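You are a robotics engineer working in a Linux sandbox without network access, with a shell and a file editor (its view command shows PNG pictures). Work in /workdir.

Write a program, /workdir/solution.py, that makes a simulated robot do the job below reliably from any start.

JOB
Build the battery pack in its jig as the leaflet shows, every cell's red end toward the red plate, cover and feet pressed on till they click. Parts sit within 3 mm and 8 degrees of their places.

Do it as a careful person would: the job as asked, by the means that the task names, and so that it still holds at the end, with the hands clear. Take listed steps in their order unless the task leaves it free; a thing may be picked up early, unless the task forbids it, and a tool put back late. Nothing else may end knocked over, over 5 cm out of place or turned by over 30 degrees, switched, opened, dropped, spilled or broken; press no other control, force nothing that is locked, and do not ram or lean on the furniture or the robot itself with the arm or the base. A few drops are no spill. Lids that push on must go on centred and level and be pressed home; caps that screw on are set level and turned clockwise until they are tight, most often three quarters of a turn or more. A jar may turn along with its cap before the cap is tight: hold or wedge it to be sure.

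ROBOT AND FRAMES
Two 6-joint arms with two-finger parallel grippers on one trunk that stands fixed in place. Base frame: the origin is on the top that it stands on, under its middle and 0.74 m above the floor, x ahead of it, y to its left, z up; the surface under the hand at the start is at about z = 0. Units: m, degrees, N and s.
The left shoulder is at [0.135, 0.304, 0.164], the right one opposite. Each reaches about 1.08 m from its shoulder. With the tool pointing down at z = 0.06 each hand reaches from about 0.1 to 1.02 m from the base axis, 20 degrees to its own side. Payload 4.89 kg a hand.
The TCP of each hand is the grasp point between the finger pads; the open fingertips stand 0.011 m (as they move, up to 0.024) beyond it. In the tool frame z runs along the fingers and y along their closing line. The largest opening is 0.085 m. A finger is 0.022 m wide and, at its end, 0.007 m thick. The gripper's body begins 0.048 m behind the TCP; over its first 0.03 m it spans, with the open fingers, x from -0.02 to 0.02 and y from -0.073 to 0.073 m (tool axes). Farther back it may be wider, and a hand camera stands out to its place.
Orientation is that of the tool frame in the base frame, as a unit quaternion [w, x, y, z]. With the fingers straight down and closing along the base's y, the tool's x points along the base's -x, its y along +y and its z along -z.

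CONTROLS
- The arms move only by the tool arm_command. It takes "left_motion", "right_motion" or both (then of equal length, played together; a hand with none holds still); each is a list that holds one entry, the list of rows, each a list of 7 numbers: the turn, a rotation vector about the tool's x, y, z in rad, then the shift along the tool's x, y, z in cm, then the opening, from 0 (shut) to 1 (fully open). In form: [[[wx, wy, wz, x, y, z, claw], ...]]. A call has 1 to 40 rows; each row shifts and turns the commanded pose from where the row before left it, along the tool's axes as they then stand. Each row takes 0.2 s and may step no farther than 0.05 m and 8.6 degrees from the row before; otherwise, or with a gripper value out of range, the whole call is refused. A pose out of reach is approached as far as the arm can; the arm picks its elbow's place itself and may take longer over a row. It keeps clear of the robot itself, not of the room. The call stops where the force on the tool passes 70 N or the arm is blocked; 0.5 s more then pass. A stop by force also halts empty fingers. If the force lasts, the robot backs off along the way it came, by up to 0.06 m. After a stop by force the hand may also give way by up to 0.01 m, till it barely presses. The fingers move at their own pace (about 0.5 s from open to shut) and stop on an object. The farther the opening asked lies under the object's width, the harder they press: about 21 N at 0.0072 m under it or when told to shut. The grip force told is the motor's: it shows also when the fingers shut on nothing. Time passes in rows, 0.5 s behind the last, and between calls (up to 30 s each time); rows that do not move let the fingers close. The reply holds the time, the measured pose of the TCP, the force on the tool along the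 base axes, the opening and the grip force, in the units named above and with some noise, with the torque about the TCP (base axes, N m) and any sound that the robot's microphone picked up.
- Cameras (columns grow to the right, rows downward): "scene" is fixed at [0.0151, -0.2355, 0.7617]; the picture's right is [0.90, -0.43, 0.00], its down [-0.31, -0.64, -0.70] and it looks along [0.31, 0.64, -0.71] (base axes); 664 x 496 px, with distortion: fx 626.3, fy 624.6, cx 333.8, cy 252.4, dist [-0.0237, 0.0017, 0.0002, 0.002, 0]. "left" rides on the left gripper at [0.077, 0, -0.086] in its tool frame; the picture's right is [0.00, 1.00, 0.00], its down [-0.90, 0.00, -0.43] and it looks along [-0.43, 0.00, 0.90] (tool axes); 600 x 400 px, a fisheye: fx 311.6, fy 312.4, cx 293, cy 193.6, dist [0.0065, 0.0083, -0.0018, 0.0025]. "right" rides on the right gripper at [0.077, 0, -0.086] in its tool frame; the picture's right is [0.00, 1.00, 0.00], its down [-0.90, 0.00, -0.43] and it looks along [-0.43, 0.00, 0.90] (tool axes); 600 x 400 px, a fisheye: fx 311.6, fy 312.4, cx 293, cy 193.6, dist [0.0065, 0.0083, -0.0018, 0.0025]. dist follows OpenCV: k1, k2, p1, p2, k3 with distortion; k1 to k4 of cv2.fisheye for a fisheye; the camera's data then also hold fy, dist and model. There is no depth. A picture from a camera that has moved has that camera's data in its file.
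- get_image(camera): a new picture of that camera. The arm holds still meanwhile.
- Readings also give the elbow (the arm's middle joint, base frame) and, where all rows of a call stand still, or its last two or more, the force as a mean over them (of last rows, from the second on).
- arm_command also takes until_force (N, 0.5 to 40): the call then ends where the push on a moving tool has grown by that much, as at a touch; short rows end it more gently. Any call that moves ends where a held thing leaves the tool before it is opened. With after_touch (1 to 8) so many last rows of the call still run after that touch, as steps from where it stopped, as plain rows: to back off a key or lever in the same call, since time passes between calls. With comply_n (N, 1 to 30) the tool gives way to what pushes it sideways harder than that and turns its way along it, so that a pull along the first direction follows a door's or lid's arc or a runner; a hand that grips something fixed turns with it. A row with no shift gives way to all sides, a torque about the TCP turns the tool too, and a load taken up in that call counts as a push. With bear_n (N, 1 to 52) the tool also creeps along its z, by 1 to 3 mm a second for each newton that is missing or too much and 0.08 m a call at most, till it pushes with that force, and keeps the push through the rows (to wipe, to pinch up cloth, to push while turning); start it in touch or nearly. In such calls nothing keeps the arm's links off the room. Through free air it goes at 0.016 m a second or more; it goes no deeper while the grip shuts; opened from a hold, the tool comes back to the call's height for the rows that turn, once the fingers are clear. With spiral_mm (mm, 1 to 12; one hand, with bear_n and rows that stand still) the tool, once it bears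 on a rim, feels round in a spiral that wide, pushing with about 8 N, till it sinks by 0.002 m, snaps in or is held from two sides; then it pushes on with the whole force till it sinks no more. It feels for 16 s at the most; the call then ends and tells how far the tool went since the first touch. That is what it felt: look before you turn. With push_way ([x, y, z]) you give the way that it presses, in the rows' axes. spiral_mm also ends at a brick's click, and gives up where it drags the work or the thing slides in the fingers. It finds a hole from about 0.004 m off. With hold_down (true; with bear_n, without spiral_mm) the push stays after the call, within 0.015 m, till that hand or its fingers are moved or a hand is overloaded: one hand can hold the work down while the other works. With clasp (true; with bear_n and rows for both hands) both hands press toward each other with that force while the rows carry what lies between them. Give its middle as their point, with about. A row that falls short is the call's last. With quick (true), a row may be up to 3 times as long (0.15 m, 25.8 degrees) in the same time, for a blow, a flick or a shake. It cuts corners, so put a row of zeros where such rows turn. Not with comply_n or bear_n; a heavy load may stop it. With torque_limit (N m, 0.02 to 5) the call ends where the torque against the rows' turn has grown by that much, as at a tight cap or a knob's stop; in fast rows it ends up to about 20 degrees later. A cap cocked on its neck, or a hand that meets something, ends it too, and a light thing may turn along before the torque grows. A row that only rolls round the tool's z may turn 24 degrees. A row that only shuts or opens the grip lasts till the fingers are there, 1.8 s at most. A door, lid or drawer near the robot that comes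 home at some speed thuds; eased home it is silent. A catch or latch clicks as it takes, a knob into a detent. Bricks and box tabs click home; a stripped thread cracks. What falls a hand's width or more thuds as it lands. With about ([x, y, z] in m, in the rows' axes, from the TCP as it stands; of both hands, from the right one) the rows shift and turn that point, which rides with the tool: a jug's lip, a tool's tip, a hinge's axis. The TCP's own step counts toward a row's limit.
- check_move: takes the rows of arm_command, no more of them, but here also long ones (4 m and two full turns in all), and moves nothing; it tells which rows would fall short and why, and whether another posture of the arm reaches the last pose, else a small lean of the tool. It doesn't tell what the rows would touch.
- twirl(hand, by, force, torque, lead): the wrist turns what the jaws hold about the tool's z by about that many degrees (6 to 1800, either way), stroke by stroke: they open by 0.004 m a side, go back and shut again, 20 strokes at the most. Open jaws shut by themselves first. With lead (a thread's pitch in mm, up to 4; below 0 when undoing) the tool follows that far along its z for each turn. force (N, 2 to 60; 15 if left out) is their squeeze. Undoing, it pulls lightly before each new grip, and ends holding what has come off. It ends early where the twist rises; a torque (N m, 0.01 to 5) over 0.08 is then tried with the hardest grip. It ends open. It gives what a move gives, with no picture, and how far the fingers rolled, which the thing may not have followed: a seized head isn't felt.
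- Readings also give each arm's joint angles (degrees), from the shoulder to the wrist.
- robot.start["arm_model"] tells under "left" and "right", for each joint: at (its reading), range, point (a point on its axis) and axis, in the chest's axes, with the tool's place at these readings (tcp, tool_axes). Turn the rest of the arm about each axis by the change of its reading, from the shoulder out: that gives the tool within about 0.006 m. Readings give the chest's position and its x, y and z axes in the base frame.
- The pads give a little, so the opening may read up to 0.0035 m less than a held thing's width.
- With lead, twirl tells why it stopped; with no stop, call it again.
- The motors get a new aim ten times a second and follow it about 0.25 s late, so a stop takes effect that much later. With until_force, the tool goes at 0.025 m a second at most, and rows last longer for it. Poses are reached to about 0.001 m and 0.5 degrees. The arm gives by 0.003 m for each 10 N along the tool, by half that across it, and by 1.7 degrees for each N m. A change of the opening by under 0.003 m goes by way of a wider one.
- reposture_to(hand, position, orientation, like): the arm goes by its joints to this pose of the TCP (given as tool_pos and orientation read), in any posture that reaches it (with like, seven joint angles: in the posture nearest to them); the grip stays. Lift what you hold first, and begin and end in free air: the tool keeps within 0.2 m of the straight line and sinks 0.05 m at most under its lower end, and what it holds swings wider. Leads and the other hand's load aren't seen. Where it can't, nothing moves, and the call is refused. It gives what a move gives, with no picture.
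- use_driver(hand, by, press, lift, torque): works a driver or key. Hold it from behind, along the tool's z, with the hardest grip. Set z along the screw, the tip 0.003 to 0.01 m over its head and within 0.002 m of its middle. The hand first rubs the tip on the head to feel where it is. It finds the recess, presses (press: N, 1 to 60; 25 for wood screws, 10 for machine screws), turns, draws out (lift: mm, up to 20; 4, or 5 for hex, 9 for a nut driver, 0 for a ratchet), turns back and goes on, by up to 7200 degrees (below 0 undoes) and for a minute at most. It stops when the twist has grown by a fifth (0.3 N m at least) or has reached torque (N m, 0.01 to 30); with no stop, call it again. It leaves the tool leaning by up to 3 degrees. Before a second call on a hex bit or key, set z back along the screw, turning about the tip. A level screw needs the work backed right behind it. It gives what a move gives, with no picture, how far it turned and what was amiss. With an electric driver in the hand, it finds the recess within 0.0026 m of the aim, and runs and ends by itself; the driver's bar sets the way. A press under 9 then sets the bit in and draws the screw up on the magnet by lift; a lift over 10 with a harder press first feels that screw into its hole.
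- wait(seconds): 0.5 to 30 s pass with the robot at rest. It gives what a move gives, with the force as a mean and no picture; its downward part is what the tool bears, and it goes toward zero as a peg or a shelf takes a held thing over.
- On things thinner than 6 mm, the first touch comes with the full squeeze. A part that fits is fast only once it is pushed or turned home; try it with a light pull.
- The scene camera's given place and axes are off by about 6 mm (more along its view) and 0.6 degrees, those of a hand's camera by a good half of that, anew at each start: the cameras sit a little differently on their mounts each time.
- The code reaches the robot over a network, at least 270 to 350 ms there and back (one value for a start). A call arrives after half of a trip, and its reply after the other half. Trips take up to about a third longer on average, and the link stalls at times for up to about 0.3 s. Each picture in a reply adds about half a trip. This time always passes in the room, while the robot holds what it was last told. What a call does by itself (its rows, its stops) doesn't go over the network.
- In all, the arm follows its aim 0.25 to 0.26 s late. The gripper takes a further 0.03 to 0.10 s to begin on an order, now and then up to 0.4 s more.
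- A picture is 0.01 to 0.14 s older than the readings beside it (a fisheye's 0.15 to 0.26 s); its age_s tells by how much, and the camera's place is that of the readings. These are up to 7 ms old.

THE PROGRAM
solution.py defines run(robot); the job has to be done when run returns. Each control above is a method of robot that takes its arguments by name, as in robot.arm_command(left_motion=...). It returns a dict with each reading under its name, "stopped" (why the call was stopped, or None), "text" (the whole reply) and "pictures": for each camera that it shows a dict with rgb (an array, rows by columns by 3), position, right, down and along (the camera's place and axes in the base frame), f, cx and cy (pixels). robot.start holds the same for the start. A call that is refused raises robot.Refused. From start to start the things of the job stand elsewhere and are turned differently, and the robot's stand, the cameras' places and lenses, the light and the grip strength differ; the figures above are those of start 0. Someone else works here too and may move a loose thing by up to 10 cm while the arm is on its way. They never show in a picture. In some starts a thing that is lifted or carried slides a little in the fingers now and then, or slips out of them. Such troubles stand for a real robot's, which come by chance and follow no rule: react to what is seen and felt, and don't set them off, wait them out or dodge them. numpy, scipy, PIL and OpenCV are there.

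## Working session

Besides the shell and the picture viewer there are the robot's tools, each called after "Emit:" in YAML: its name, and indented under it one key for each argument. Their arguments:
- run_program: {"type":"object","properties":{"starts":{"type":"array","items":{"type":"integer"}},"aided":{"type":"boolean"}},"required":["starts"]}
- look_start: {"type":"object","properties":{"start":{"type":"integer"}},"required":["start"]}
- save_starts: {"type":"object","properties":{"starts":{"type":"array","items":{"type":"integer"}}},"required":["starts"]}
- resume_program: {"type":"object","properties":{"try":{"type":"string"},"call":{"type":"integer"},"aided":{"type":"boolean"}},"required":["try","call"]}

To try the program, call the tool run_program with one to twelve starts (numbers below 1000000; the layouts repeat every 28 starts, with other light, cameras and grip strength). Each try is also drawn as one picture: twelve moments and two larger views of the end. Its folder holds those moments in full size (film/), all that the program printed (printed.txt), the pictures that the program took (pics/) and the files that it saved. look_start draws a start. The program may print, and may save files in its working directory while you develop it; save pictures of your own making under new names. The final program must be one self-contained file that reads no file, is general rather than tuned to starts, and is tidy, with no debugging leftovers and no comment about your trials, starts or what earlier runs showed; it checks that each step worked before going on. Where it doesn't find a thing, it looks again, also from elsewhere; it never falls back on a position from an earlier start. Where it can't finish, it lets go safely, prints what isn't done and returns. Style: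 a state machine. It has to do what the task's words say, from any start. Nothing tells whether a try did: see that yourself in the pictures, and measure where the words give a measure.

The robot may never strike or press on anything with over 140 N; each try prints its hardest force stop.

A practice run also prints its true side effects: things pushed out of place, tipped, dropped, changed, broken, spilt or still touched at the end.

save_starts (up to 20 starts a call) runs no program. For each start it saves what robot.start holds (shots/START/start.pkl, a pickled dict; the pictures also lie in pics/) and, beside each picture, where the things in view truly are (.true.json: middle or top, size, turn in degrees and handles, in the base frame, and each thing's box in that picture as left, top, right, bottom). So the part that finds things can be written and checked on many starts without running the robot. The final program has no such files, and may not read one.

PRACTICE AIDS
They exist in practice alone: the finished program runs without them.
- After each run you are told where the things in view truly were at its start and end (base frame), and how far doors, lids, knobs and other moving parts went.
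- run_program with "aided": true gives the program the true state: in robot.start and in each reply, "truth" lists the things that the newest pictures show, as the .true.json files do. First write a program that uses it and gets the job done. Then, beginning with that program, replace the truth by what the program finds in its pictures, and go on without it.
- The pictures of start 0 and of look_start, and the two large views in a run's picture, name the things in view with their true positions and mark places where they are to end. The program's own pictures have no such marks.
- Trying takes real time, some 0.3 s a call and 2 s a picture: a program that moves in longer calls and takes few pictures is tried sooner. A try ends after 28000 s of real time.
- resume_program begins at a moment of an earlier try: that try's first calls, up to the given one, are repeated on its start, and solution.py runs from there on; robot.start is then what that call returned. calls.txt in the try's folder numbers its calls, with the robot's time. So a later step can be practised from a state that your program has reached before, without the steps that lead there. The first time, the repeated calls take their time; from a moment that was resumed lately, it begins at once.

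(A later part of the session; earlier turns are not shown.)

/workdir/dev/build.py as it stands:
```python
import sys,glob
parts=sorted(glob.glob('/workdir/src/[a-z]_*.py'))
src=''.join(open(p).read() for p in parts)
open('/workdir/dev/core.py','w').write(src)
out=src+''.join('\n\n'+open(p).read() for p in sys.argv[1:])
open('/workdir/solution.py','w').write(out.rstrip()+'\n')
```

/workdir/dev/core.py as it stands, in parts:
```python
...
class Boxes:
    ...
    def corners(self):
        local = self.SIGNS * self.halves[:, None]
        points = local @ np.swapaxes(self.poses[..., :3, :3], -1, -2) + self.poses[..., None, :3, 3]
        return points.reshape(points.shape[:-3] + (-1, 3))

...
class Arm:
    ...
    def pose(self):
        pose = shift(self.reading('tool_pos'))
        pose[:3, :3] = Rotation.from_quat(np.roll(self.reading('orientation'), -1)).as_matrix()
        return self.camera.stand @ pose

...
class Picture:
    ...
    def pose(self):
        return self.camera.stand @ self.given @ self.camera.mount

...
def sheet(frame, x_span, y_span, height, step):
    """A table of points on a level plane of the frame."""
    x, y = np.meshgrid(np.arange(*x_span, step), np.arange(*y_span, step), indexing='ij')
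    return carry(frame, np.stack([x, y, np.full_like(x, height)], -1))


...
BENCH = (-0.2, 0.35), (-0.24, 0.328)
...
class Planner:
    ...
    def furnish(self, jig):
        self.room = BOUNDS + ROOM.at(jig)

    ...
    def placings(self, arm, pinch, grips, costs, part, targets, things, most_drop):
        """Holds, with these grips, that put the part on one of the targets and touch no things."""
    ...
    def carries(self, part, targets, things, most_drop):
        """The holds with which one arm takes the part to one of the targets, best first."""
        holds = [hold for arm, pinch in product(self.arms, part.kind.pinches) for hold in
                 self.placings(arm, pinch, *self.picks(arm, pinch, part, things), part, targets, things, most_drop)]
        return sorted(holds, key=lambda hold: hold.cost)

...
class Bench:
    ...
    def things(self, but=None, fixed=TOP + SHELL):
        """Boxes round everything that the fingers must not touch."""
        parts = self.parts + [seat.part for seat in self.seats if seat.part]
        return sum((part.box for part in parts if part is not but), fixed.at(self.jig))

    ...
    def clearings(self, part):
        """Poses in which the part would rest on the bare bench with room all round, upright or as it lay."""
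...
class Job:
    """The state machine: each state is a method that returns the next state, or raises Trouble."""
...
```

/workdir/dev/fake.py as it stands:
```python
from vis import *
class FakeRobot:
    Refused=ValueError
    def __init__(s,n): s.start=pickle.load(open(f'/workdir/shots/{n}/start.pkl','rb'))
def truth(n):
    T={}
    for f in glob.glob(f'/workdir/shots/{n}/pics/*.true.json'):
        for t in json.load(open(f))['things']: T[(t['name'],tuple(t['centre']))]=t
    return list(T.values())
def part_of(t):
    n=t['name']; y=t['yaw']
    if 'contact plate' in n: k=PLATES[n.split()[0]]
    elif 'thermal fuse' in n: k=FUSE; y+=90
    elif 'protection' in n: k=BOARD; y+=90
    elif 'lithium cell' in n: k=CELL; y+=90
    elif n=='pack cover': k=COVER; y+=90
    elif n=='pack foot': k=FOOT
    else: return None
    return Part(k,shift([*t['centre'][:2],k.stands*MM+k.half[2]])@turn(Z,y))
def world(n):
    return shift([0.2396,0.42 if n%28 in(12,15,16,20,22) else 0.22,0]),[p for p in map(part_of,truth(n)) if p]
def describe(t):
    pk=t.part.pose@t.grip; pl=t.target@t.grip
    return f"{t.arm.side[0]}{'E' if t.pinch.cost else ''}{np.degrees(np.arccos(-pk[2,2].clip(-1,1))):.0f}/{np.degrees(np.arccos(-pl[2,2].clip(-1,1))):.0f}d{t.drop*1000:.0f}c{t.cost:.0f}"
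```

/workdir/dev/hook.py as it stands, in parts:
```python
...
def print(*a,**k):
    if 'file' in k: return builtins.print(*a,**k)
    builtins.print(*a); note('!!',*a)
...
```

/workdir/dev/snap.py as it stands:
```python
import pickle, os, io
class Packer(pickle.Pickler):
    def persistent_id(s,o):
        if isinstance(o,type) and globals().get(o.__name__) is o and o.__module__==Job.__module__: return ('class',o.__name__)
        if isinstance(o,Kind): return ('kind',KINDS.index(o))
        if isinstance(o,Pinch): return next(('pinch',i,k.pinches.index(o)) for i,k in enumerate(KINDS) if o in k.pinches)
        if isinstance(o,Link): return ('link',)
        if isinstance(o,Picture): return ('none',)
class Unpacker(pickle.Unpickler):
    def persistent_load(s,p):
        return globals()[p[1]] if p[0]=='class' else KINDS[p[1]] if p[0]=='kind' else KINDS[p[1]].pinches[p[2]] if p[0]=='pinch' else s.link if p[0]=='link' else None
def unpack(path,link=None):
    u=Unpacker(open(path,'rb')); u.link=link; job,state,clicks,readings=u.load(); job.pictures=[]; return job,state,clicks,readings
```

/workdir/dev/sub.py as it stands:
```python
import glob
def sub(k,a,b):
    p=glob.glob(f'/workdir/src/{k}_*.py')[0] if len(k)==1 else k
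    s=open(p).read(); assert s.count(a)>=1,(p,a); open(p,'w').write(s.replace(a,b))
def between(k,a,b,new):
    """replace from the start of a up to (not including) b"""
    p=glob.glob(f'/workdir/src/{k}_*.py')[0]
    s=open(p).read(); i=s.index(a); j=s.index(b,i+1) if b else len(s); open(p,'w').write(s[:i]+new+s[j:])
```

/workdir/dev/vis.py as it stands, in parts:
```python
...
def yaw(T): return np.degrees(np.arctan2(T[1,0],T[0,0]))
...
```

View /workdir/start0/pics/000_scene.png

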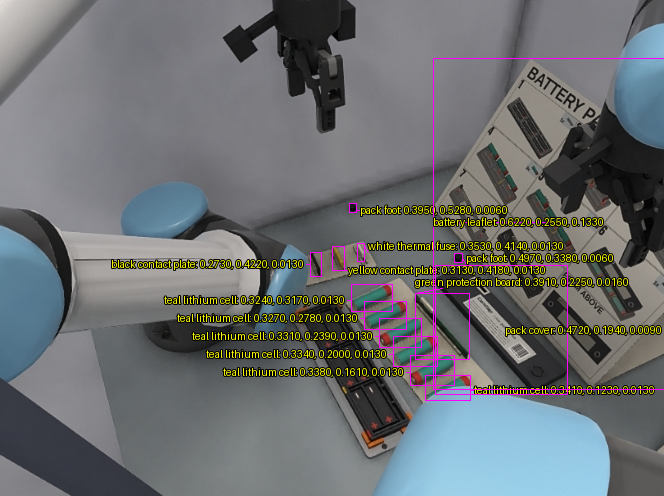

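```bash
cd /workdir/dev && python3 z1.py 14:blue 19:blue 8:blue 24:blue 15:blue 12:blue 16:cover; python3 - <<'EOF'
from fake import *
for n in range(28):
    J,parts=world(n)
    print(n,[ (p.kind.name[:3],(p.pose[:2,3]*1000).round().astype(int).tolist(),int(yaw(p.pose))%180) for p in parts if p.kind.name[:3] in('blu','cov','fus')], len(parts))
EOF
```

```text
14:blue [0.161   0.479   0.01325] -23.0
   left 0 102 slant 15 st2 own9,2=-60|slant 15 st1 room10=-65|slant 10 st2 own9,2=-67
   left 1 34 slant 40 st0 own15,0=-7|slant 40 st0 own14,0=-7|slant 35 st0 own15,0=-8
   left 2 7 slant 50 st0 own14,0=-3|slant 40 st0 own14,0=-3|slant 40 st0 own15,0=-3
   left 3 0 
   right 0 102 slant 0 st0 between((10), (1))=-23|slant 0 st1 between((10), (1))=-25|slant 5 st0 between((9), (1))=-25
   right 1 34 slant 40 st0 between((14), (0))=-7|slant 40 st0 between((15), (0))=-7|slant 35 st0 between((15), (0))=-8
   right 2 7 slant 50 st0 between((14), (0))=-3|slant 40 st0 between((14), (0))=-3|slant 40 st0 between((15), (0))=-3
   right 3 0 
 at seat
   left 0 102 slant 25 st0 room0=52
   left 1 34 slant 30 st0 own10,5=46
   left 2 0 
   left 3 0 
   right 0 102 slant 0 st0 bench=63
   right 1 34 slant 0 st0 bench=63
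   right 2 0 
   right 3 0 
19:blue [0.164   0.437   0.01325] -2.0
   left 0 102 slant 30 st0 own6,1=-82|slant 30 st0 own6,1=-82|slant 30 st0 own6,1=-82
   left 1 34 slant 30 st0 own15,0=-2|slant 35 st1 room6=-8|slant 35 st1 room6=-8
   left 2 7 slant 40 st1 room6=-17|slant 40 st1 room6=-17|slant 50 st1 room6=-29
   left 3 0 
   right 0 102 slant 5 st2 between((11), (1))=-33|slant 5 st2 between((12), (1))=-33|slant 5 st0 between((11), (1))=-36
   right 1 34 slant 40 st0 between((14), (0))=-0|slant 40 st0 between((15), (0))=-0|slant 35 st0 between((15), (0))=-1
   right 2 7 slant 40 st0 between((14), (0))=6|slant 40 st0 bench=-2|slant 40 st0 between((9), (1))=-113
   right 3 0 
 at seat
   left 0 102 slant 25 st0 room0=52
   left 1 34 slant 30 st2 own10,5=46
   left 2 0 
   left 3 0 
   right 0 102 slant 0 st0 bench=63
   right 1 34 slant 0 st0 bench=63
   right 2 0 
   right 3 0 
8:blue [0.173   0.395   0.01325] 26.0
   left 0 102 slant 40 st0 own14,0=6|slant 35 st0 own15,0=5|slant 35 st0 own14,0=5
   left 1 34 slant 30 st2 own9,2=-15|slant 35 st1 room6=-26|slant 35 st1 room6=-26
   left 2 7 slant 40 st1 room6=-45|slant 40 st1 room6=-45|slant 50 st1 room6=-72
   left 3 0 
   right 0 102 slant 40 st0 between((14), (0))=6|slant 35 st0 between((15), (0))=5|slant 35 st0 between((14), (0))=5
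   right 1 34 slant 25 st0 between((16), (0))=-5|slant 25 st0 between((13), (0))=-5|slant 20 st0 between((13), (0))=-5
   right 2 7 slant 40 st1 between((9), (2))=-100|slant 40 st1 between((9), (2))=-100|slant 50 st1 between((9), (2))=-118
   right 3 0 
 at seat
   left 0 102 slant 25 st0 room0=52
   left 1 34 slant 30 st0 own10,5=46
   left 2 0 
   left 3 0 
   right 0 102 slant 0 st0 bench=63
   right 1 34 slant 0 st0 bench=63
   right 2 0 
   right 3 0 
24:blue [0.184   0.427   0.01325] 20.0
   left 0 102 slant 30 st2 own6,1=-2|slant 30 st2 own6,1=-2|slant 40 st1 room8=-124
   left 1 34 slant 25 st1 room6=-7|slant 20 st2 own9,2=-15|slant 25 st0 own10,2=-24
   left 2 7 slant 40 st1 room6=-58|slant 40 st1 room6=-58|slant 50 st1 room6=-83
   left 3 0 
   right 0 102 slant 40 st0 between((12), (0))=1|slant 40 st0 between((11), (0))=1|slant 35 st0 between((11), (0))=-1
   right 1 34 slant 15 st0 between((13), (0))=12|slant 10 st0 between((9), (1))=8|slant 5 st0 between((9), (1))=-1
   right 2 7 slant 40 st1 between((9), (2))=-116|slant 40 st1 between((9), (2))=-116|slant 50 st1 between((9), (2))=-121
   right 3 0 
 at seat
   left 0 102 slant 25 st0 room0=52
   left 1 34 slant 30 st0 own10,5=46
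   left 2 0 
   left 3 0 
   right 0 102 slant 0 st0 bench=63
   right 1 34 slant 0 st0 bench=63
   right 2 0 
   right 3 0 
15:blue [0.162   0.674   0.01325] 7.0
   left 0 102 slant 0 st0 travel=26|slant 0 st0 room7=21|slant 0 st0 room7=16
   left 1 34 slant 10 st0 room12=12|slant 10 st0 room11=12|slant 5 st0 room12=11
   left 2 7 slant 40 st2 own12,2=5|slant 50 st2 own12,2=1|slant 40 st1 room7=-2
   left 3 0 
   right 0 102 slant 40 st0 nan|slant 40 st0 nan|slant 40 st0 nan
   right 1 34 slant 40 st0 nan|slant 35 st0 nan|slant 30 st0 nan
   right 2 7 slant 40 st0 nan|slant 50 st0 nan|slant 40 st0 nan
   right 3 0 
 at seat
   left 0 102 slant 30 st0 bench=51
   left 1 34 slant 40 st2 own9,2=6
   left 2 0 
   left 3 0 
   right 0 102 slant 5 st0 between((9), (1))=37
   right 1 34 slant 0 st0 between((12), (0))=28
   right 2 0 
   right 3 0 
12:blue [0.199   0.679   0.01325] -16.0
   left 0 102 slant 5 st0 travel=26|slant 5 st0 travel=24|slant 0 st0 room7=21
   left 1 34 slant 40 st2 room12=23|slant 35 st0 room12=22|slant 30 st0 room12=20
   left 2 7 slant 40 st0 bench=24|slant 50 st0 own10,5=8|slant 40 st0 bench=-2
   left 3 0 
   right 0 102 slant 40 st0 nan|slant 40 st0 nan|slant 40 st0 nan
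   right 1 34 slant 40 st0 nan|slant 35 st0 nan|slant 30 st0 nan
   right 2 7 slant 40 st0 nan|slant 50 st0 nan|slant 40 st0 nan
   right 3 0 
 at seat
   left 0 102 slant 30 st0 bench=51
   left 1 34 slant 40 st2 own9,2=6
   left 2 0 
   left 3 0 
   right 0 102 slant 5 st1 between((9), (1))=37
   right 1 34 slant 0 st0 between((11), (0))=28
   right 2 0 
   right 3 0 
16:cover [0.48   0.414  0.0068] 1.0
   left 0 110 slant 5 st0 room11=-6|slant 5 st0 room12=-6|slant 10 st0 room12=-6
   right 0 110 slant 10 st0 room12=-7|slant 10 st0 room11=-7|slant 15 st0 room11=-7
 at seat
   left 0 110 slant 25 st2 own9,2=-11
   right 0 110 slant 25 st0 between((11), (0))=25
0 [('blu', [194, 430], 174), ('fus', [353, 414], 174), ('cov', [472, 194], 4)] 15
1 [('blu', [261, 439], 163), ('fus', [413, 392], 163), ('cov', [472, 220], 0)] 15
2 [('blu', [241, 436], 170), ('fus', [398, 406], 170), ('cov', [472, 220], 0)] 15
3 [('blu', [265, 432], 19), ('fus', [415, 487], 19), ('cov', [473, 216], 179)] 15
4 [('blu', [260, 417], 175), ('fus', [420, 402], 175), ('cov', [473, 218], 179)] 15
5 [('blu', [271, 414], 19), ('fus', [421, 470], 19), ('cov', [468, 220], 178)] 15
6 [('blu', [243, 489], 162), ('fus', [396, 441], 162), ('cov', [472, 220], 0)] 15
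7 [('blu', [261, 442], 1), ('fus', [421, 444], 1), ('cov', [452, 248], 178)] 15
8 [('blu', [173, 395], 26), ('fus', [317, 465], 26), ('cov', [462, 256], 6)] 15
9 [('blu', [261, 455], 12), ('fus', [417, 489], 12), ('cov', [472, 220], 0)] 15
10 [('blu', [269, 426], 24), ('fus', [415, 492], 24), ('cov', [470, 247], 0)] 15
11 [('blu', [225, 395], 9), ('fus', [384, 419], 9), ('cov', [465, 221], 2)] 15
12 [('blu', [199, 679], 165), ('fus', [353, 636], 165), ('cov', [472, 420], 0)] 15
13 [('blu', [268, 449], 170), ('fus', [425, 418], 170), ('cov', [467, 238], 1)] 15
14 [('blu', [161, 479], 157), ('fus', [309, 417], 157), ('cov', [466, 208], 3)] 15
15 [('blu', [162, 674], 7), ('fus', [321, 695], 7), ('cov', [465, 405], 178)] 15
16 [('blu', [211, 680], 151), ('fus', [350, 600], 151), ('cov', [480, 414], 1)] 15
17 [('blu', [260, 416], 29), ('fus', [399, 496], 29), ('cov', [472, 220], 0)] 15
18 [('blu', [232, 473], 165), ('fus', [387, 432], 165), ('cov', [471, 206], 2)] 15
19 [('blu', [164, 437], 178), ('fus', [324, 431], 178), ('cov', [472, 220], 0)] 15
20 [('blu', [196, 677], 167), ('fus', [351, 637], 167), ('cov', [472, 420], 0)] 15
21 [('blu', [229, 412], 25), ('fus', [375, 479], 25), ('cov', [472, 220], 0)] 15
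22 [('blu', [184, 671], 5), ('fus', [343, 685], 5), ('cov', [472, 420], 0)] 15
23 [('blu', [265, 419], 9), ('fus', [423, 444], 9), ('cov', [474, 239], 177)] 15
24 [('blu', [184, 427], 19), ('fus', [334, 483], 19), ('cov', [459, 173], 1)] 15
25 [('blu', [255, 479], 170), ('fus', [411, 448], 170), ('cov', [469, 225], 0)] 15
26 [('blu', [268, 480], 158), ('fus', [416, 418], 158), ('cov', [465, 244], 179)] 15
27 [('blu', [229, 425], 6), ('fus', [388, 441], 6), ('cov', [464, 228], 0)] 15
```

```bash
cd /workdir/dev && python3 - <<'EOF'
from sub import *
sub('a',"return points.reshape(points.shape[:-3] + (-1, 3))","return points.reshape(points.shape[:-3] + (8 * len(self.halves), 3))")
EOF
cd /workdir && python3 dev/build.py dev/snap.py dev/hook.py && cd dev && python3 - <<'EOF'
from fake import *
job=Job(FakeRobot(0)); J,parts=world(0); job.planner.furnish(J); b=job.bench; b.jig=J; b.parts=parts
b.bare=np.zeros(sheet(J,*BENCH,0,b.CELL_SIZE).shape[:2])
p=parts[0]; cl=b.clearings(p); print([c.shape for c in cl])
print(job.planner.carries(p,cl[0],b.things(but=p),8))
# no picks
print(list(job.planner.placings(job.arms[0],p.kind.pinches[0],np.zeros((0,4,4)),np.zeros(0),p,cl[0],b.things(but=p),8)))
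EOF
```

```text
[(0, 4, 4)]
[]
[]
```

Emit:
run_program:
  starts: [0,1]
  aided: true

```text
start 0: the program ran to its end; ended at 655 s after 273 calls; force stops 0; side effects: none; picture: runs/022_start0/film.png
truly, at the start (base frame, m): black contact plate middle [0.273, 0.422, 0.013], turned -6.0 degrees; blue contact plate middle [0.194, 0.43, 0.013], turned -6.0 degrees; yellow contact plate middle [0.313, 0.418, 0.013], turned -6.0 degrees; red contact plate middle [0.233, 0.426, 0.013], turned -6.0 degrees; green protection board middle [0.391, 0.225, 0.016], turned -85.0 degrees; white thermal fuse middle [0.353, 0.414, 0.013], turned -96.0 degrees; teal lithium cell middle [0.324, 0.317, 0.013], turned 5.0 degrees; teal lithium cell middle [0.327, 0.278, 0.013], turned 5.0 degrees; teal lithium cell middle [0.331, 0.239, 0.013], turned -175.0 degrees; teal lithium cell middle [0.334, 0.2, 0.013], turned 5.0 degrees; teal lithium cell middle [0.338, 0.161, 0.013], turned -175.0 degrees; teal lithium cell middle [0.341, 0.123, 0.013], turned 5.0 degrees; pack cover middle [0.472, 0.194, 0.009], turned -86.0 degrees; pack foot middle [0.497, 0.338, 0.006], turned -93.0 degrees; pack foot middle [0.395, 0.528, 0.006], turned -101.0 degrees; battery leaflet middle [0.622, 0.255, 0.133], turned -90.0 degrees
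truly, at the end (base frame, m): black contact plate middle [0.236, 0.329, 0.018], turned -90.0 degrees; blue contact plate middle [0.236, 0.256, 0.02], turned -90.0 degrees; yellow contact plate middle [0.236, 0.183, 0.018], turned -90.0 degrees; red contact plate middle [0.236, 0.11, 0.018], turned -90.0 degrees; green protection board middle [0.261, 0.255, 0.02], turned -90.0 degrees; white thermal fuse middle [0.351, 0.414, 0.013], turned -95.0 degrees; teal lithium cell middle [0.323, 0.317, 0.013], turned 5.0 degrees; teal lithium cell middle [0.327, 0.278, 0.013], turned 5.0 degrees; teal lithium cell middle [0.33, 0.239, 0.013], turned -175.0 degrees; teal lithium cell middle [0.334, 0.2, 0.013], turned 5.0 degrees; teal lithium cell middle [0.337, 0.161, 0.013], turned -175.0 degrees; teal lithium cell middle [0.341, 0.123, 0.013], turned 5.0 degrees; pack cover middle [0.472, 0.194, 0.009], turned -86.0 degrees; pack foot middle [0.497, 0.338, 0.006], turned -93.0 degrees; pack foot middle [0.395, 0.528, 0.006], turned -101.0 degrees; green main board middle [0.445, -0.3, 0.018], turned -90.0 degrees
CHECK: the board does not look right in its seat
PLAN: there is no way to take the board to its seat
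PLAN: there is no way to take the board to its seat
PLAN: there is no way to take the board to its seat
PLAN: there is no way to take the board to its seat
PLAN: there is no way to take the board to its seat
PLAN: there is no way to take the board to its seat
PLAN: there is no way to take the board to its seat
Not done: board, fuse, back cell 1, back cell 2, back cell 3, front cell 1, front cell 2, front cell 3, cover, foot 1, foot 2.

start 1: the program ran to its end; ended at 2334 s after 1084 calls; force stops 0; side effects: none; picture: runs/022_start1/film.png
truly, at the start (base frame, m): black contact plate middle [0.337, 0.416, 0.013], turned -17.0 degrees; blue contact plate middle [0.261, 0.439, 0.013], turned -17.0 degrees; yellow contact plate middle [0.375, 0.404, 0.013], turned -17.0 degrees; red contact plate middle [0.299, 0.427, 0.013], turned -17.0 degrees; green protection board middle [0.403, 0.167, 0.016], turned -84.0 degrees; white thermal fuse middle [0.413, 0.392, 0.013], turned -107.0 degrees; teal lithium cell middle [0.334, 0.257, 0.013], turned 6.0 degrees; teal lithium cell middle [0.338, 0.219, 0.013], turned 6.0 degrees; teal lithium cell middle [0.342, 0.18, 0.013], turned -174.0 degrees; teal lithium cell middle [0.346, 0.141, 0.013], turned 6.0 degrees; teal lithium cell middle [0.351, 0.102, 0.013], turned -174.0 degrees; teal lithium cell middle [0.355, 0.063, 0.013], turned 6.0 degrees; pack cover middle [0.472, 0.22, 0.009], turned -90.0 degrees; pack foot middle [0.385, 0.314, 0.006], turned -93.0 degrees; pack foot middle [0.482, 0.477, 0.006], turned -78.0 degrees; contact rack middle [0.337, 0.416, 0.005], turned -107.0 degrees
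truly, at the end (base frame, m): black contact plate middle [0.237, 0.329, 0.018], turned -90.0 degrees; red contact plate middle [0.237, 0.11, 0.018], turned -90.0 degrees; green protection board middle [0.262, 0.255, 0.02], turned -90.0 degrees; white thermal fuse middle [0.262, 0.152, 0.018], turned -90.0 degrees; teal lithium cell middle [0.247, 0.147, 0.018], turned -90.0 degrees; teal lithium cell middle [0.226, 0.293, 0.018], turned -90.0 degrees; teal lithium cell middle [0.248, 0.219, 0.018], turned -90.0 degrees; teal lithium cell middle [0.227, 0.22, 0.018], turned -90.0 degrees; teal lithium cell middle [0.248, 0.293, 0.018], turned -90.0 degrees; teal lithium cell middle [0.226, 0.147, 0.018], turned -90.0 degrees; pack cover middle [0.24, 0.22, 0.025], turned -90.0 degrees; pack foot middle [0.326, 0.326, 0.006], turned -111.0 degrees; pack foot middle [0.482, 0.477, 0.006], turned -78.0 degrees; green main board middle [0.445, -0.3, 0.018], turned -90.0 degrees; netbook leaflet middle [0.614, -0.28, 0.133], turned -90.0 degrees; board rest middle [0.445, -0.3, 0.006], turned -90.0 degrees
PRESS: the back cell 2 stands proud
GRASP: the cell is not between the fingers
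PRESS: the back cell 2 stands proud
INSERT: the back cell 2 does not go in
PRESS: the back cell 2 stands proud
INSERT: the back cell 2 does not go in
CHECK: the cover does not look right in its seat
PLAN: the cover was not found
PLAN: the cover was not found
PLAN: the cover was not found
PLAN: the cover was not found
PLAN: the cover was not found
PLAN: the cover was not found
PLAN: the cover was not found
Not done: cover, foot 1, foot 2.
```

```bash
cd /workdir && cat runs/022_start0/out.txt | cut -c1-260 | head -80
```

```text
calibrated left 5 45 0.08 [ 1.   2.9  2.9 -0.8  3.2  0.9] [240.2 220.1   0.    0.    0.   -0.7]
calibrated right 5 47 0.07 [ 0.8 -0.2 -0.9 -6.5 -1.6  1.3] [239.5 220.    0.    0.    0.   -0.6]
searched 7 []
black plate right pinch 0 cost 1.3 drop 4.0 ['Seat']
  hover [-0.2 -0.   4.4] 1.0 0.74 [('black co', [0, 0, 0], 0, -6.0), ('contact ', [0, 0, -8], 0, -96.0)]
  w 0.0053 in hand [ -5.6   0.2   0.3   0.6 148.3   3.4] 0.39 0.57 jig 7 [-0.2  0.1] [('black co', [0, 0, 0], 2, -90.0)]
  feel 4.0 [ 1.3 -0.5  4.6] clicks 0
  press -0.5 clicks 0
  press -0.5 clicks 0
red plate right pinch 0 cost 1.2 drop 4.0 ['Seat']
  hover [-0.1  0.1 -7.3] 1.0 0.9 [('red cont', [0, 0, 0], 0, -6.0)]
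  w 0.005 in hand [  2.5  -0.1  -0.4   0.2 -33.9  -2.1] 0.4 0.75 jig 7 [ 0.1 -0.2] [('red cont', [-1, 0, 0], 2, -90.0)]
  feel 4.0 [1.1 0.2 4.1] clicks 0
  press -0.2 clicks 0
  press -0.2 clicks 0
  seated [ 0.4 -0.2  0.9  4.9 -5.5  1.3] 0.88 0.82 0.82 [('red cont', [1, 0, 0], 0, -90.0)]
yellow plate right pinch 0 cost 0.4 drop 0.5 ['Seat']
  hover [-0.7  0.4  4.5] 1.0 0.82 [('yellow c', [1, 0, 0], 0, -6.0)]
  w 0.0052 in hand [  2.    0.   -0.1   0.  -17.1  -0.2] 0.4 0.67 jig 10 [ 0.  -0.1] [('yellow c', [0, 0, 0], 2, -90.0)]
  feel 0.5 [-0.2  0.2 10.8] clicks 0
  feel 0.5 [-0.3  0.2  1. ] clicks 0
  press -0.2 clicks 0
  press -0.2 clicks 0
  seated [-0.3 -0.5  0.4 -4.3 -1.4  9.4] 0.87 0.84 0.84 [('yellow c', [0, -1, 0], 0, -90.0)]
blue plate right pinch 1 cost 6.2 drop 4.0 ['Seat']
  hover [-0.9  0.1 -8. ] 1.0 0.88 [('blue con', [0, 0, 0], 0, -5.0)]
  w 0.0396 in hand [-2.3  0.   0.2 -0.6 91.5  1.7] 0.62 0.87 jig 6 [-0.3 -0.4] [('blue con', [0, 1, 0], 0, -90.0)]
  feel 4.0 [-0.  -0.1  3.7] clicks 0
  press -0.3 clicks 0
  press -0.3 clicks 0
  seated [-0.8 -0.4  0.3  1.5  0.1 -2.2] 0.84 1.0 0.98 [('blue con', [0, 0, 0], 0, -90.0)]
board right pinch 0 cost 3.0 drop 5.5 ['Seat']
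  hover [-0.5 -0.   1.6] 1.0 0.74 [('green pr', [0, 0, 4], 0, -85.0)]
  w 0.0041 in hand [  2.3   0.4   0.    0.7 -62.1   6.2] 0.21 0.92 jig 3 [-0.2 -0.3] [('green pr', [0, 0, 3], 1, -90.0)]
  feel 5.5 [0.1 0.4 6.2] clicks 0
  press -0.4 clicks 0
  press -0.4 clicks 0
  seated [-0.4  0.1  0.1  8.5 13.8 -0.6] 0.75 0.9 0.26 [('green pr', [0, 1, 3], 0, -90.0)]
  seated [-0.3  0.2  0.2  2.4  9.5 -5.3] 0.76 0.89 0.47 [('green pr', [0, 1, 3], 0, -90.0)]
  seated [-0.4  0.5 -0.2 -6.5  8.9 -4.9] 0.76 0.85 0.54 [('green pr', [0, 1, 3], 0, -90.0)]
!! CHECK: the board does not look right in its seat
searched 3 []
!! PLAN: there is no way to take the board to its seat
searched 5 []
!! PLAN: there is no way to take the board to its seat
searched 3 []
!! PLAN: there is no way to take the board to its seat
searched 4 []
!! PLAN: there is no way to take the board to its seat
searched 3 []
!! PLAN: there is no way to take the board to its seat
searched 5 []
!! PLAN: there is no way to take the board to its seat
searched 4 []
!! PLAN: there is no way to take the board to its seat
!! Not done: board, fuse, back cell 1, back cell 2, back cell 3, front cell 1, front cell 2, front cell 3, cover, foot 1, foot 2.
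```

```bash
cd /workdir && cat runs/022_start1/out.txt | cut -c1-230 | head -150
```

```text
calibrated left 5 52 0.1 [-1.5 -3.6  0.6 -1.7  3.7 -4.9] [240.2 219.8   0.    0.    0.    0.7]
calibrated right 5 46 0.11 [ 1.8 -2.5 -2.1  2.1 12.8  2. ] [240.4 220.4   0.    0.    0.   -1.8]
searched 6 []
black plate right pinch 0 cost 1.3 drop 4.0 ['Seat']
  hover [-0.6 -0.4 12.3] 1.0 0.71 [('black co', [0, 0, 0], 0, -17.0), ('contact ', [0, 0, -8], 0, -107.0)]
  w 0.0051 in hand [  0.2   0.4  -0.3   0.7 -13.4   5.1] 0.34 0.43 jig 7 [-0.3  0.2] [('black co', [0, 0, 1], 1, -90.0)]
  feel 4.0 [-0.2 -0.3  5.1] clicks 0
  press -0.1 clicks 0
  press -0.1 clicks 0
red plate right pinch 0 cost 1.3 drop 4.0 ['Seat']
  hover [-0.3 -0.4  1.3] 1.0 0.9 [('red cont', [0, -1, 0], 0, -17.0)]
  w 0.0052 in hand [ 1.2 -0.1 -0.5 -1.7 -6.5 -1.2] 0.35 0.69 jig 8 [0.2 0.2] [('red cont', [-1, 1, 0], 2, -90.0)]
  feel 4.0 [-0.4 -0.8  4.6] clicks 0
  press -0.4 clicks 0
  press -0.4 clicks 0
  seated [ 0.   0.   0.7 84.  -9.7 -2.1] 0.86 0.9 0.9 [('red cont', [-1, 0, 0], 0, -90.0)]
yellow plate right pinch 0 cost 0.4 drop 0.5 ['Seat']
  hover [0.7 0.4 6. ] 1.0 0.91 [('yellow c', [0, 0, 0], 0, -17.0)]
  w 0.0051 in hand [ 1.2  0.  -0.2 -1.4 -5.3  0.2] 0.31 0.7 jig 8 [-0.3  0.3] [('yellow c', [-1, 0, 0], 1, -90.0)]
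  feel 0.5 [-0.2 -0.3  4.9] clicks 0
  feel 0.5 [-0.3  0.4  5.8] clicks 0
  feel 0.5 [-0.3 -0.3  0.2] clicks 0
  press -0.4 clicks 0
  press -0.4 clicks 0
  seated [-0.4  0.5  0.3 65.9 -7.2  1.3] 0.85 0.92 0.92 [('yellow c', [-1, 0, 0], 0, -90.0)]
blue plate right pinch 0 cost 0.4 drop 0.5 ['Seat']
  hover [ 0.5 -0.7  8.3] 1.0 0.84 [('blue con', [-1, 0, 0], 0, -17.0)]
  w 0.0053 in hand [ 1.1  0.2 -0.1 -1.1 -4.2  2.1] 0.33 0.73 jig 10 [-0.5  0.4] [('blue con', [0, 0, -1], 2, -90.0)]
  feel 0.5 [ 0.6 -0.3 -0. ] clicks 0
  press -0.3 clicks 0
  press -0.3 clicks 0
  seated [-0.1  0.6  0.4 53.2 -3.5  8.4] 0.84 0.94 0.94 [('blue con', [0, 0, 0], 0, -90.0)]
board right pinch 0 cost 3.0 drop 5.5 ['Seat']
  hover [0.  0.3 2.7] 1.0 0.77 [('green pr', [-1, 0, 4], 0, -84.0)]
  w 0.0043 in hand [ -0.   -0.6  -0.9  -0.9  11.3 -10. ] 0.21 0.87 jig 4 [0.4 0.1] [('green pr', [0, 0, 3], 1, -90.0)]
  feel 5.5 [-0.5  0.2  4.9] clicks 0
  press -0.4 clicks 0
  press -0.4 clicks 0
  seated [ 0.1  0.5  0.4  5.7  7.7 -7.3] 0.76 0.89 0.51 [('green pr', [0, 0, 3], 0, -90.0)]
  seated [ 0.1  0.9 -0.  -0.7 20.5 -5. ] 0.76 0.88 0.66 [('green pr', [0, 0, 3], 0, -90.0)]
fuse right pinch 0 cost 1.4 drop 4.5 ['Seat']
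  hover [ 1.2  0.3 15.7] 1.0 0.99 [('white th', [0, -1, 0], 0, -107.0)]
  w 0.0041 in hand [ 0.  0.  0. -0. -0. -0.] 0 0 jig 1 [0. 0.] [('white th', [1, 0, 0], 0, -90.0)]
  feel 4.5 [-0.2  0.   5.3] clicks 0
  press -0.0 clicks 0
  press -0.0 clicks 0
  seated [0.6 0.9 0.7 6.  5.7 1.6] 1.0 0.99 0.84 [('white th', [-1, 1, 1], 0, -90.0)]
back cell 1 right pinch 0 cost 2.2 drop 8.0 ['Seat']
  hover [0.4 0.7 2.8] 1.0 0.94 [('teal lit', [0, -1, 0], 0, -174.0)]
  w 0.065 in hand [ 1.  -0.8  1.1 -2.1 -1.   3.2] 0.76 0.95 jig 7 [ 0.4 -0.2] [('teal lit', [0, 0, -1], 0, -90.0)]
  feel 8.0 [0.5 0.5 8.2] clicks 0
  press -0.3 clicks 0
  press -0.3 clicks 0
  seated [  0.3   0.4  -0.5 -23.1  -0.1  18.6] 0.69 0.94 0.67 [('teal lit', [0, 0, 0], 7, -90.0)]
back cell 2 right pinch 0 cost 2.3 drop 8.0 ['Seat']
  hover [0.4 0.6 3.1] 1.0 0.96 [('teal lit', [0, 0, 0], 0, -174.0)]
  w 0.0648 in hand [ 0.9 -0.9  0.8 -1.4 -1.   2. ] 0.76 0.93 jig 5 [ 0.5 -0.1] [('teal lit', [1, 0, -1], 0, -91.0)]
  feel 8.0 [-0.2  0.7  8.3] clicks 0
  press 3.6 clicks 0
  press 3.6 clicks 0
!! PRESS: the back cell 2 stands proud
searched 3 []
back cell 2 right pinch 2 cost 16.1 drop 10.5 ['Seat']
  hover [0.2 0.2 1.6] 1.0 0.91 [('teal lit', [-1, -1, 0], 0, 6.0)]
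!! GRASP: the cell is not between the fingers
searched 3 []
  press 3.6 clicks 0
  press 3.7 clicks 0
!! PRESS: the back cell 2 stands proud
searched 3 []
back cell 2 right pinch 0 cost 3.7 drop 12.0 ['Seat']
  hover [ 0.1 -0.   0.5] 1.0 0.96 [('teal lit', [0, 0, 0], 2, 6.0)]
  w 0.0649 in hand [-0.6  0.2  1.1 -0.9 -0.2  5.3] 0.77 0.83 jig 5 [0.2 0.4] [('teal lit', [-1, 0, 0], 12, -90.0)]
  feel 12.0 [ 0.4  0.6 16.7] clicks 0
  feel 12.0 [ 0.2  0.8 17.1] clicks 0
  feel 12.0 [ 0.7 -1.4 17. ] clicks 0
  feel 12.0 [-0.5  0.6 17.1] clicks 0
  feel 12.0 [-0.5  0.2 17. ] clicks 0
  feel 12.0 [-0.3 -0.3 16.9] clicks 0
  feel 12.0 [ 1.9  0.5 17.3] clicks 0
  feel 12.0 [-2.  -1.1 16.6] clicks 0
  feel 12.0 [ 1.9 -1.5 16.9] clicks 0
  feel 12.0 [-1.3  1.6 17.2] clicks 0
!! INSERT: the back cell 2 does not go in
searched 3 []
  press 3.8 clicks 0
  press 3.5 clicks 0
!! PRESS: the back cell 2 stands proud
searched 3 []
back cell 2 right pinch 0 cost 5.0 drop 12.0 ['Seat']
  hover [ 0.1  0.1 -2. ] 1.0 0.96 [('teal lit', [-1, 0, 0], 4, 149.0)]
  w 0.0649 in hand [ 1.9 -0.7  0.7 -1.1  0.3 -1.3] 0.76 0.92 jig 4 [0.7 0.3] [('teal lit', [1, 0, -1], 24, -90.0)]
  feel 12.0 [ 1.7 -0.2 18.6] clicks 0
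  feel 12.0 [-0.3  0.2 18.8] clicks 0
  feel 12.0 [ 0.4 -0.7 18.9] clicks 0
  feel 12.0 [-0.7 -0.4 18.8] clicks 0
  feel 12.0 [-0.6  2.3 18.8] clicks 0
  feel 12.0 [ 1.2 -2.6 18.6] clicks 0
  feel 12.0 [ 1.5  1.6 18.7] clicks 0
  feel 12.0 [-2.7 -0.4 18.9] clicks 0
  feel 12.0 [ 1.9 -1.3 18.5] clicks 0
  feel 12.0 [-1.6  0.4 18.7] clicks 0
!! INSERT: the back cell 2 does not go in
searched 3 []
  press -0.5 clicks 0
  press -0.5 clicks 0
  seated [-0.2 -0.3  0.3  0.2  0.1  3.8] 0.62 0.92 0.87 [('teal lit', [-1, 0, 0], 23, -90.0)]
back cell 3 right pinch 0 cost 7.0 drop 7.0 ['Seat']
  hover [-0.3 -0.7  2.4] 1.0 0.92 [('teal lit', [-1, 0, 0], 2, 0.0)]
  w 0.0647 in hand [-0.3  0.3  0.6  0.5  0.2  2.2] 0.82 0.93 jig 6 [0.1 0.5] [('teal lit', [0, 0, 0], 21, -90.0)]
  feel 7.0 [-0.5 -0.4  6.3] clicks 0
  press -0.3 clicks 0
  press -0.3 clicks 0
  seated [-0.1  0.7 -0.2 -9.9  0.2  3.8] 0.68 0.97 0.94 [('teal lit', [-1, 1, 0], 12, -90.0)]
front cell 1 right pinch 0 cost 2.4 drop 8.0 ['Seat']
  hover [0.4 0.9 1.3] 1.0 0.95 [('teal lit', [-1, 0, 0], 0, 6.0)]
  w 0.0648 in hand [-0.   0.5  1.  -1.2 -1.1  3.7] 0.77 0.93 jig 4 [0.1 0.4] [('teal lit', [-1, 0, 0], 1, -90.0)]
  feel 8.0 [-0.6  0.4  7. ] clicks 0
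  press -0.3 clicks 0
  press -0.3 clicks 0
  seated [ -0.7   0.9  -0.3 -26.2  -0.  -10.1] 0.66 0.94 0.91 [('teal lit', [0, 1, 0], 1, -90.0)]
front cell 2 right pinch 0 cost 2.4 drop 8.0 ['Seat']
  hover [ 0.6  0.7 -0.3] 1.0 0.96 [('teal lit', [0, -1, 0], 0, 6.0)]
  w 0.0648 in hand [ 0.5  0.4  0.5  0.  -0.2  0.6] 0.77 0.93 jig 2 [0. 0.] [('teal lit', [-1, 0, 0], 0, -90.0)]
  feel 8.0 [1.5 0.6 8.5] clicks 0
  press -0.7 clicks 0
  press -0.7 clicks 0
  seated [  0.3   0.2  -0.3 -22.4  -0.   -7.6] 0.69 0.92 0.89 [('teal lit', [1, 0, 0], 7, -90.0)]
front cell 3 right pinch 0 cost 2.4 drop 8.0 ['Seat']
  hover [ 0.3  0.3 -0.5] 1.0 0.96 [('teal lit', [-1, 0, 0], 1, 6.0)]
  w 0.0652 in hand [-0.2  0.5  1.3  0.6 -0.4  0.1] 0.77 0.86 jig 2 [0. 0.] [('teal lit', [-1, 0, 0], 1, -90.0)]
  feel 8.0 [0.8 0.9 8.2] clicks 0
  press -0.6 clicks 0
  press -0.6 clicks 0
  seated [-0.3  0.6 -0.4 -7.4  0.  -0.8] 0.67 0.98 0.94 [('teal lit', [0, 1, 0], 7, -90.0)]
cover right pinch 0 cost 6.0 drop 0.0 ['Seat']
  hover [-0.1  1.1 -2.2] 1.0 0.93 [('pack cov', [-1, -1, 2], 0, -90.0)]
  w 0.0587 in hand [ 0.3 -1.  -0.5 -3.6  3.3 -3.8] 0.8 0.99 jig 0 [0. 0.] [('pack cov', [1, -1, 1], 0, -90.0)]
  feel 0.0 [-0.1  0.4  0. ] clicks 1
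  press -0.2 clicks 1
  press -0.2 clicks 1
  seated [0.5 0.1 0.5 0.2 2.7 0.9] 0.58 0.99 0.49 [('pack cov', [0, 0, 2], 0, -90.0)]
  seated [ 0.7  0.1  0.7 -3.3 -4.6 -0.3] 0.73 0.97 0.54 [('pack cov', [0, 0, 2], 0, -90.0)]
  seated [ 0.6  0.2  0.7 -4.5 -4.5 -0.3] 0.78 0.93 0.51 [('pack cov', [0, 0, 2], 0, -90.0)]
!! CHECK: the cover does not look right in its seat
searched 20 [('cover', 1)]
!! PLAN: the cover was not found
searched 20 [('cover', 1)]
!! PLAN: the cover was not found
searched 20 [('cover', 1)]
```

```bash
cd /workdir && grep -n "==" runs/022_start1/log.txt | sed -n '45,95p' | cut -c1-80; ls dev/src_v1; sed -n '/def insert/,/def check/p' dev/src_v1/*job*.py
```

```text
246:== 201 CHECK fuse cpu 26
249:== 203 PLAN back cell 1 cpu 26
250:== 203 APPROACH back cell 1 cpu 39
254:== 206 GRASP back cell 1 cpu 39
260:== 211 CARRY back cell 1 cpu 39
263:== 213 INSERT back cell 1 cpu 39
280:== 229 PRESS back cell 1 cpu 39
286:== 234 CHECK back cell 1 cpu 39
289:== 236 PLAN back cell 2 cpu 39
290:== 236 APPROACH back cell 2 cpu 50
294:== 239 GRASP back cell 2 cpu 50
300:== 244 CARRY back cell 2 cpu 50
303:== 246 INSERT back cell 2 cpu 50
314:== 256 PRESS back cell 2 cpu 50
350:== 291 RECOVER back cell 2 cpu 51
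352:== 292 SEARCH back cell 2 cpu 51
362:== 301 PLAN back cell 2 cpu 56
363:== 301 APPROACH back cell 2 cpu 68
367:== 304 GRASP back cell 2 cpu 68
373:== 309 RECOVER back cell 2 cpu 68
376:== 311 SEARCH back cell 2 cpu 68
386:== 320 PLAN back cell 2 cpu 71
387:== 320 PRESS back cell 2 cpu 71
423:== 355 RECOVER back cell 2 cpu 72
424:== 355 SEARCH back cell 2 cpu 72
434:== 364 PLAN back cell 2 cpu 75
435:== 364 APPROACH back cell 2 cpu 85
439:== 367 GRASP back cell 2 cpu 85
444:== 371 CARRY back cell 2 cpu 85
447:== 373 INSERT back cell 2 cpu 85
476:== 401 RECOVER back cell 2 cpu 85
478:== 402 CARRY back cell 2 cpu 85
481:== 404 SET_DOWN back cell 2 cpu 86
486:== 408 SEARCH back cell 2 cpu 86
496:== 417 PLAN back cell 2 cpu 88
497:== 417 PRESS back cell 2 cpu 88
533:== 452 RECOVER back cell 2 cpu 89
535:== 453 SEARCH back cell 2 cpu 89
545:== 462 PLAN back cell 2 cpu 91
546:== 462 APPROACH back cell 2 cpu 93
550:== 465 GRASP back cell 2 cpu 93
555:== 469 CARRY back cell 2 cpu 93
558:== 471 INSERT back cell 2 cpu 93
582:== 494 RECOVER back cell 2 cpu 93
584:== 495 CARRY back cell 2 cpu 94
588:== 498 SET_DOWN back cell 2 cpu 94
593:== 502 SEARCH back cell 2 cpu 94
603:== 511 PLAN back cell 2 cpu 96
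604:== 511 PRESS back cell 2 cpu 96
610:== 516 CHECK back cell 2 cpu 97
613:== 518 PLAN back cell 3 cpu 97
a_geometry.py
b_arm.py
c_vision.py
d_parts.py
e_planner.py
f_bench.py
g_job.py
    def insert(self):
        transfer, seat = self.transfer, self.seat
        arm, kind = transfer.arm, seat.kind
        place = transfer.target @ transfer.grip
        height = seat.rim + 1.5 * MM - transfer.target[2, 3] + kind.half[2]
        arm.slide(raised(place, height), step=0.01)
        arm.settle(raised(place, height), transfer.target, np.maximum(kind.slack, (0.5, 0.5, 0, 0, 0, 0)))
        log = []
        for across, along in FEELERS:
            aside = shift(transfer.target[:3, :2] @ (across * MM, along * MM)) @ place
            arm.slide(raised(aside, height), step=0.002, rest=0)
            arm.feel(raised(aside, transfer.drop or -3 * MM), 8, 0.001)
            self.confirm_hold()
            left = difference(arm.pose, place)[2]
            log.append((difference(arm.pose, place)[:3] * 1000).round(1).tolist())
            if left < transfer.drop + 1.5 * MM:
                break
            height = left + 1.5 * MM
        if kind is CELL:
            arm.settle(raised(place, transfer.drop), transfer.target, kind.slack)
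        print('  insert', round(transfer.drop * 1000, 1), log, (difference(arm.pose, place)[:3] * 1000).round(1), 'clicks', self.link.clicks)
        arm.set_opening((transfer.pinch.width + 4) * MM)
        arm.load = None
        arm.slide(raised(arm.aim, 0.035), step=0.007)
        return State.CHECK if kind in PLATES.values() else State.PRESS

    def press(self):
        transfer, seat = self.transfer, self.seat
        arm, kind = transfer.arm, seat.kind
        top = carry(self.bench.jig @ seat.pose, kind.half[2] * Z)
        touch = self.planner.touches(arm, top, self.bench.things(but=transfer.part))[0]
        arm.opening = 0
        self.travel(arm, raised(touch, 0.025))
        arm.slide(raised(touch, 0.014), step=0.006, rest=0)
        log = []
        for rub in (-1.5, 1.5, -3, 3):
            arm.feel(raised(touch, -0.012), 20 if kind in (COVER, FOOT) else 6, 0.002)
            log.append(round(difference(arm.pose, touch)[2] * 1000, 1))
            if difference(arm.pose, touch)[2] < 1.5 * MM:
                break
            arm.play([shift(transfer.target[:3, 1] * rub * MM * i / 3) @ raised(arm.aim, -1.5 * MM) for i in range(4)], free=False)
            arm.slide(raised(touch, difference(arm.pose, touch)[2] + 3 * MM), step=0.003, rest=0)
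        print('  press', np.array(log), 'clicks', self.link.clicks)
        arm.slide(raised(arm.aim, 0.01), step=0.005, rest=0)
        arm.opening = 0.03
        arm.slide(raised(arm.aim, 0.025), step=0.007)
        return State.CHECK

    def check(self):
```

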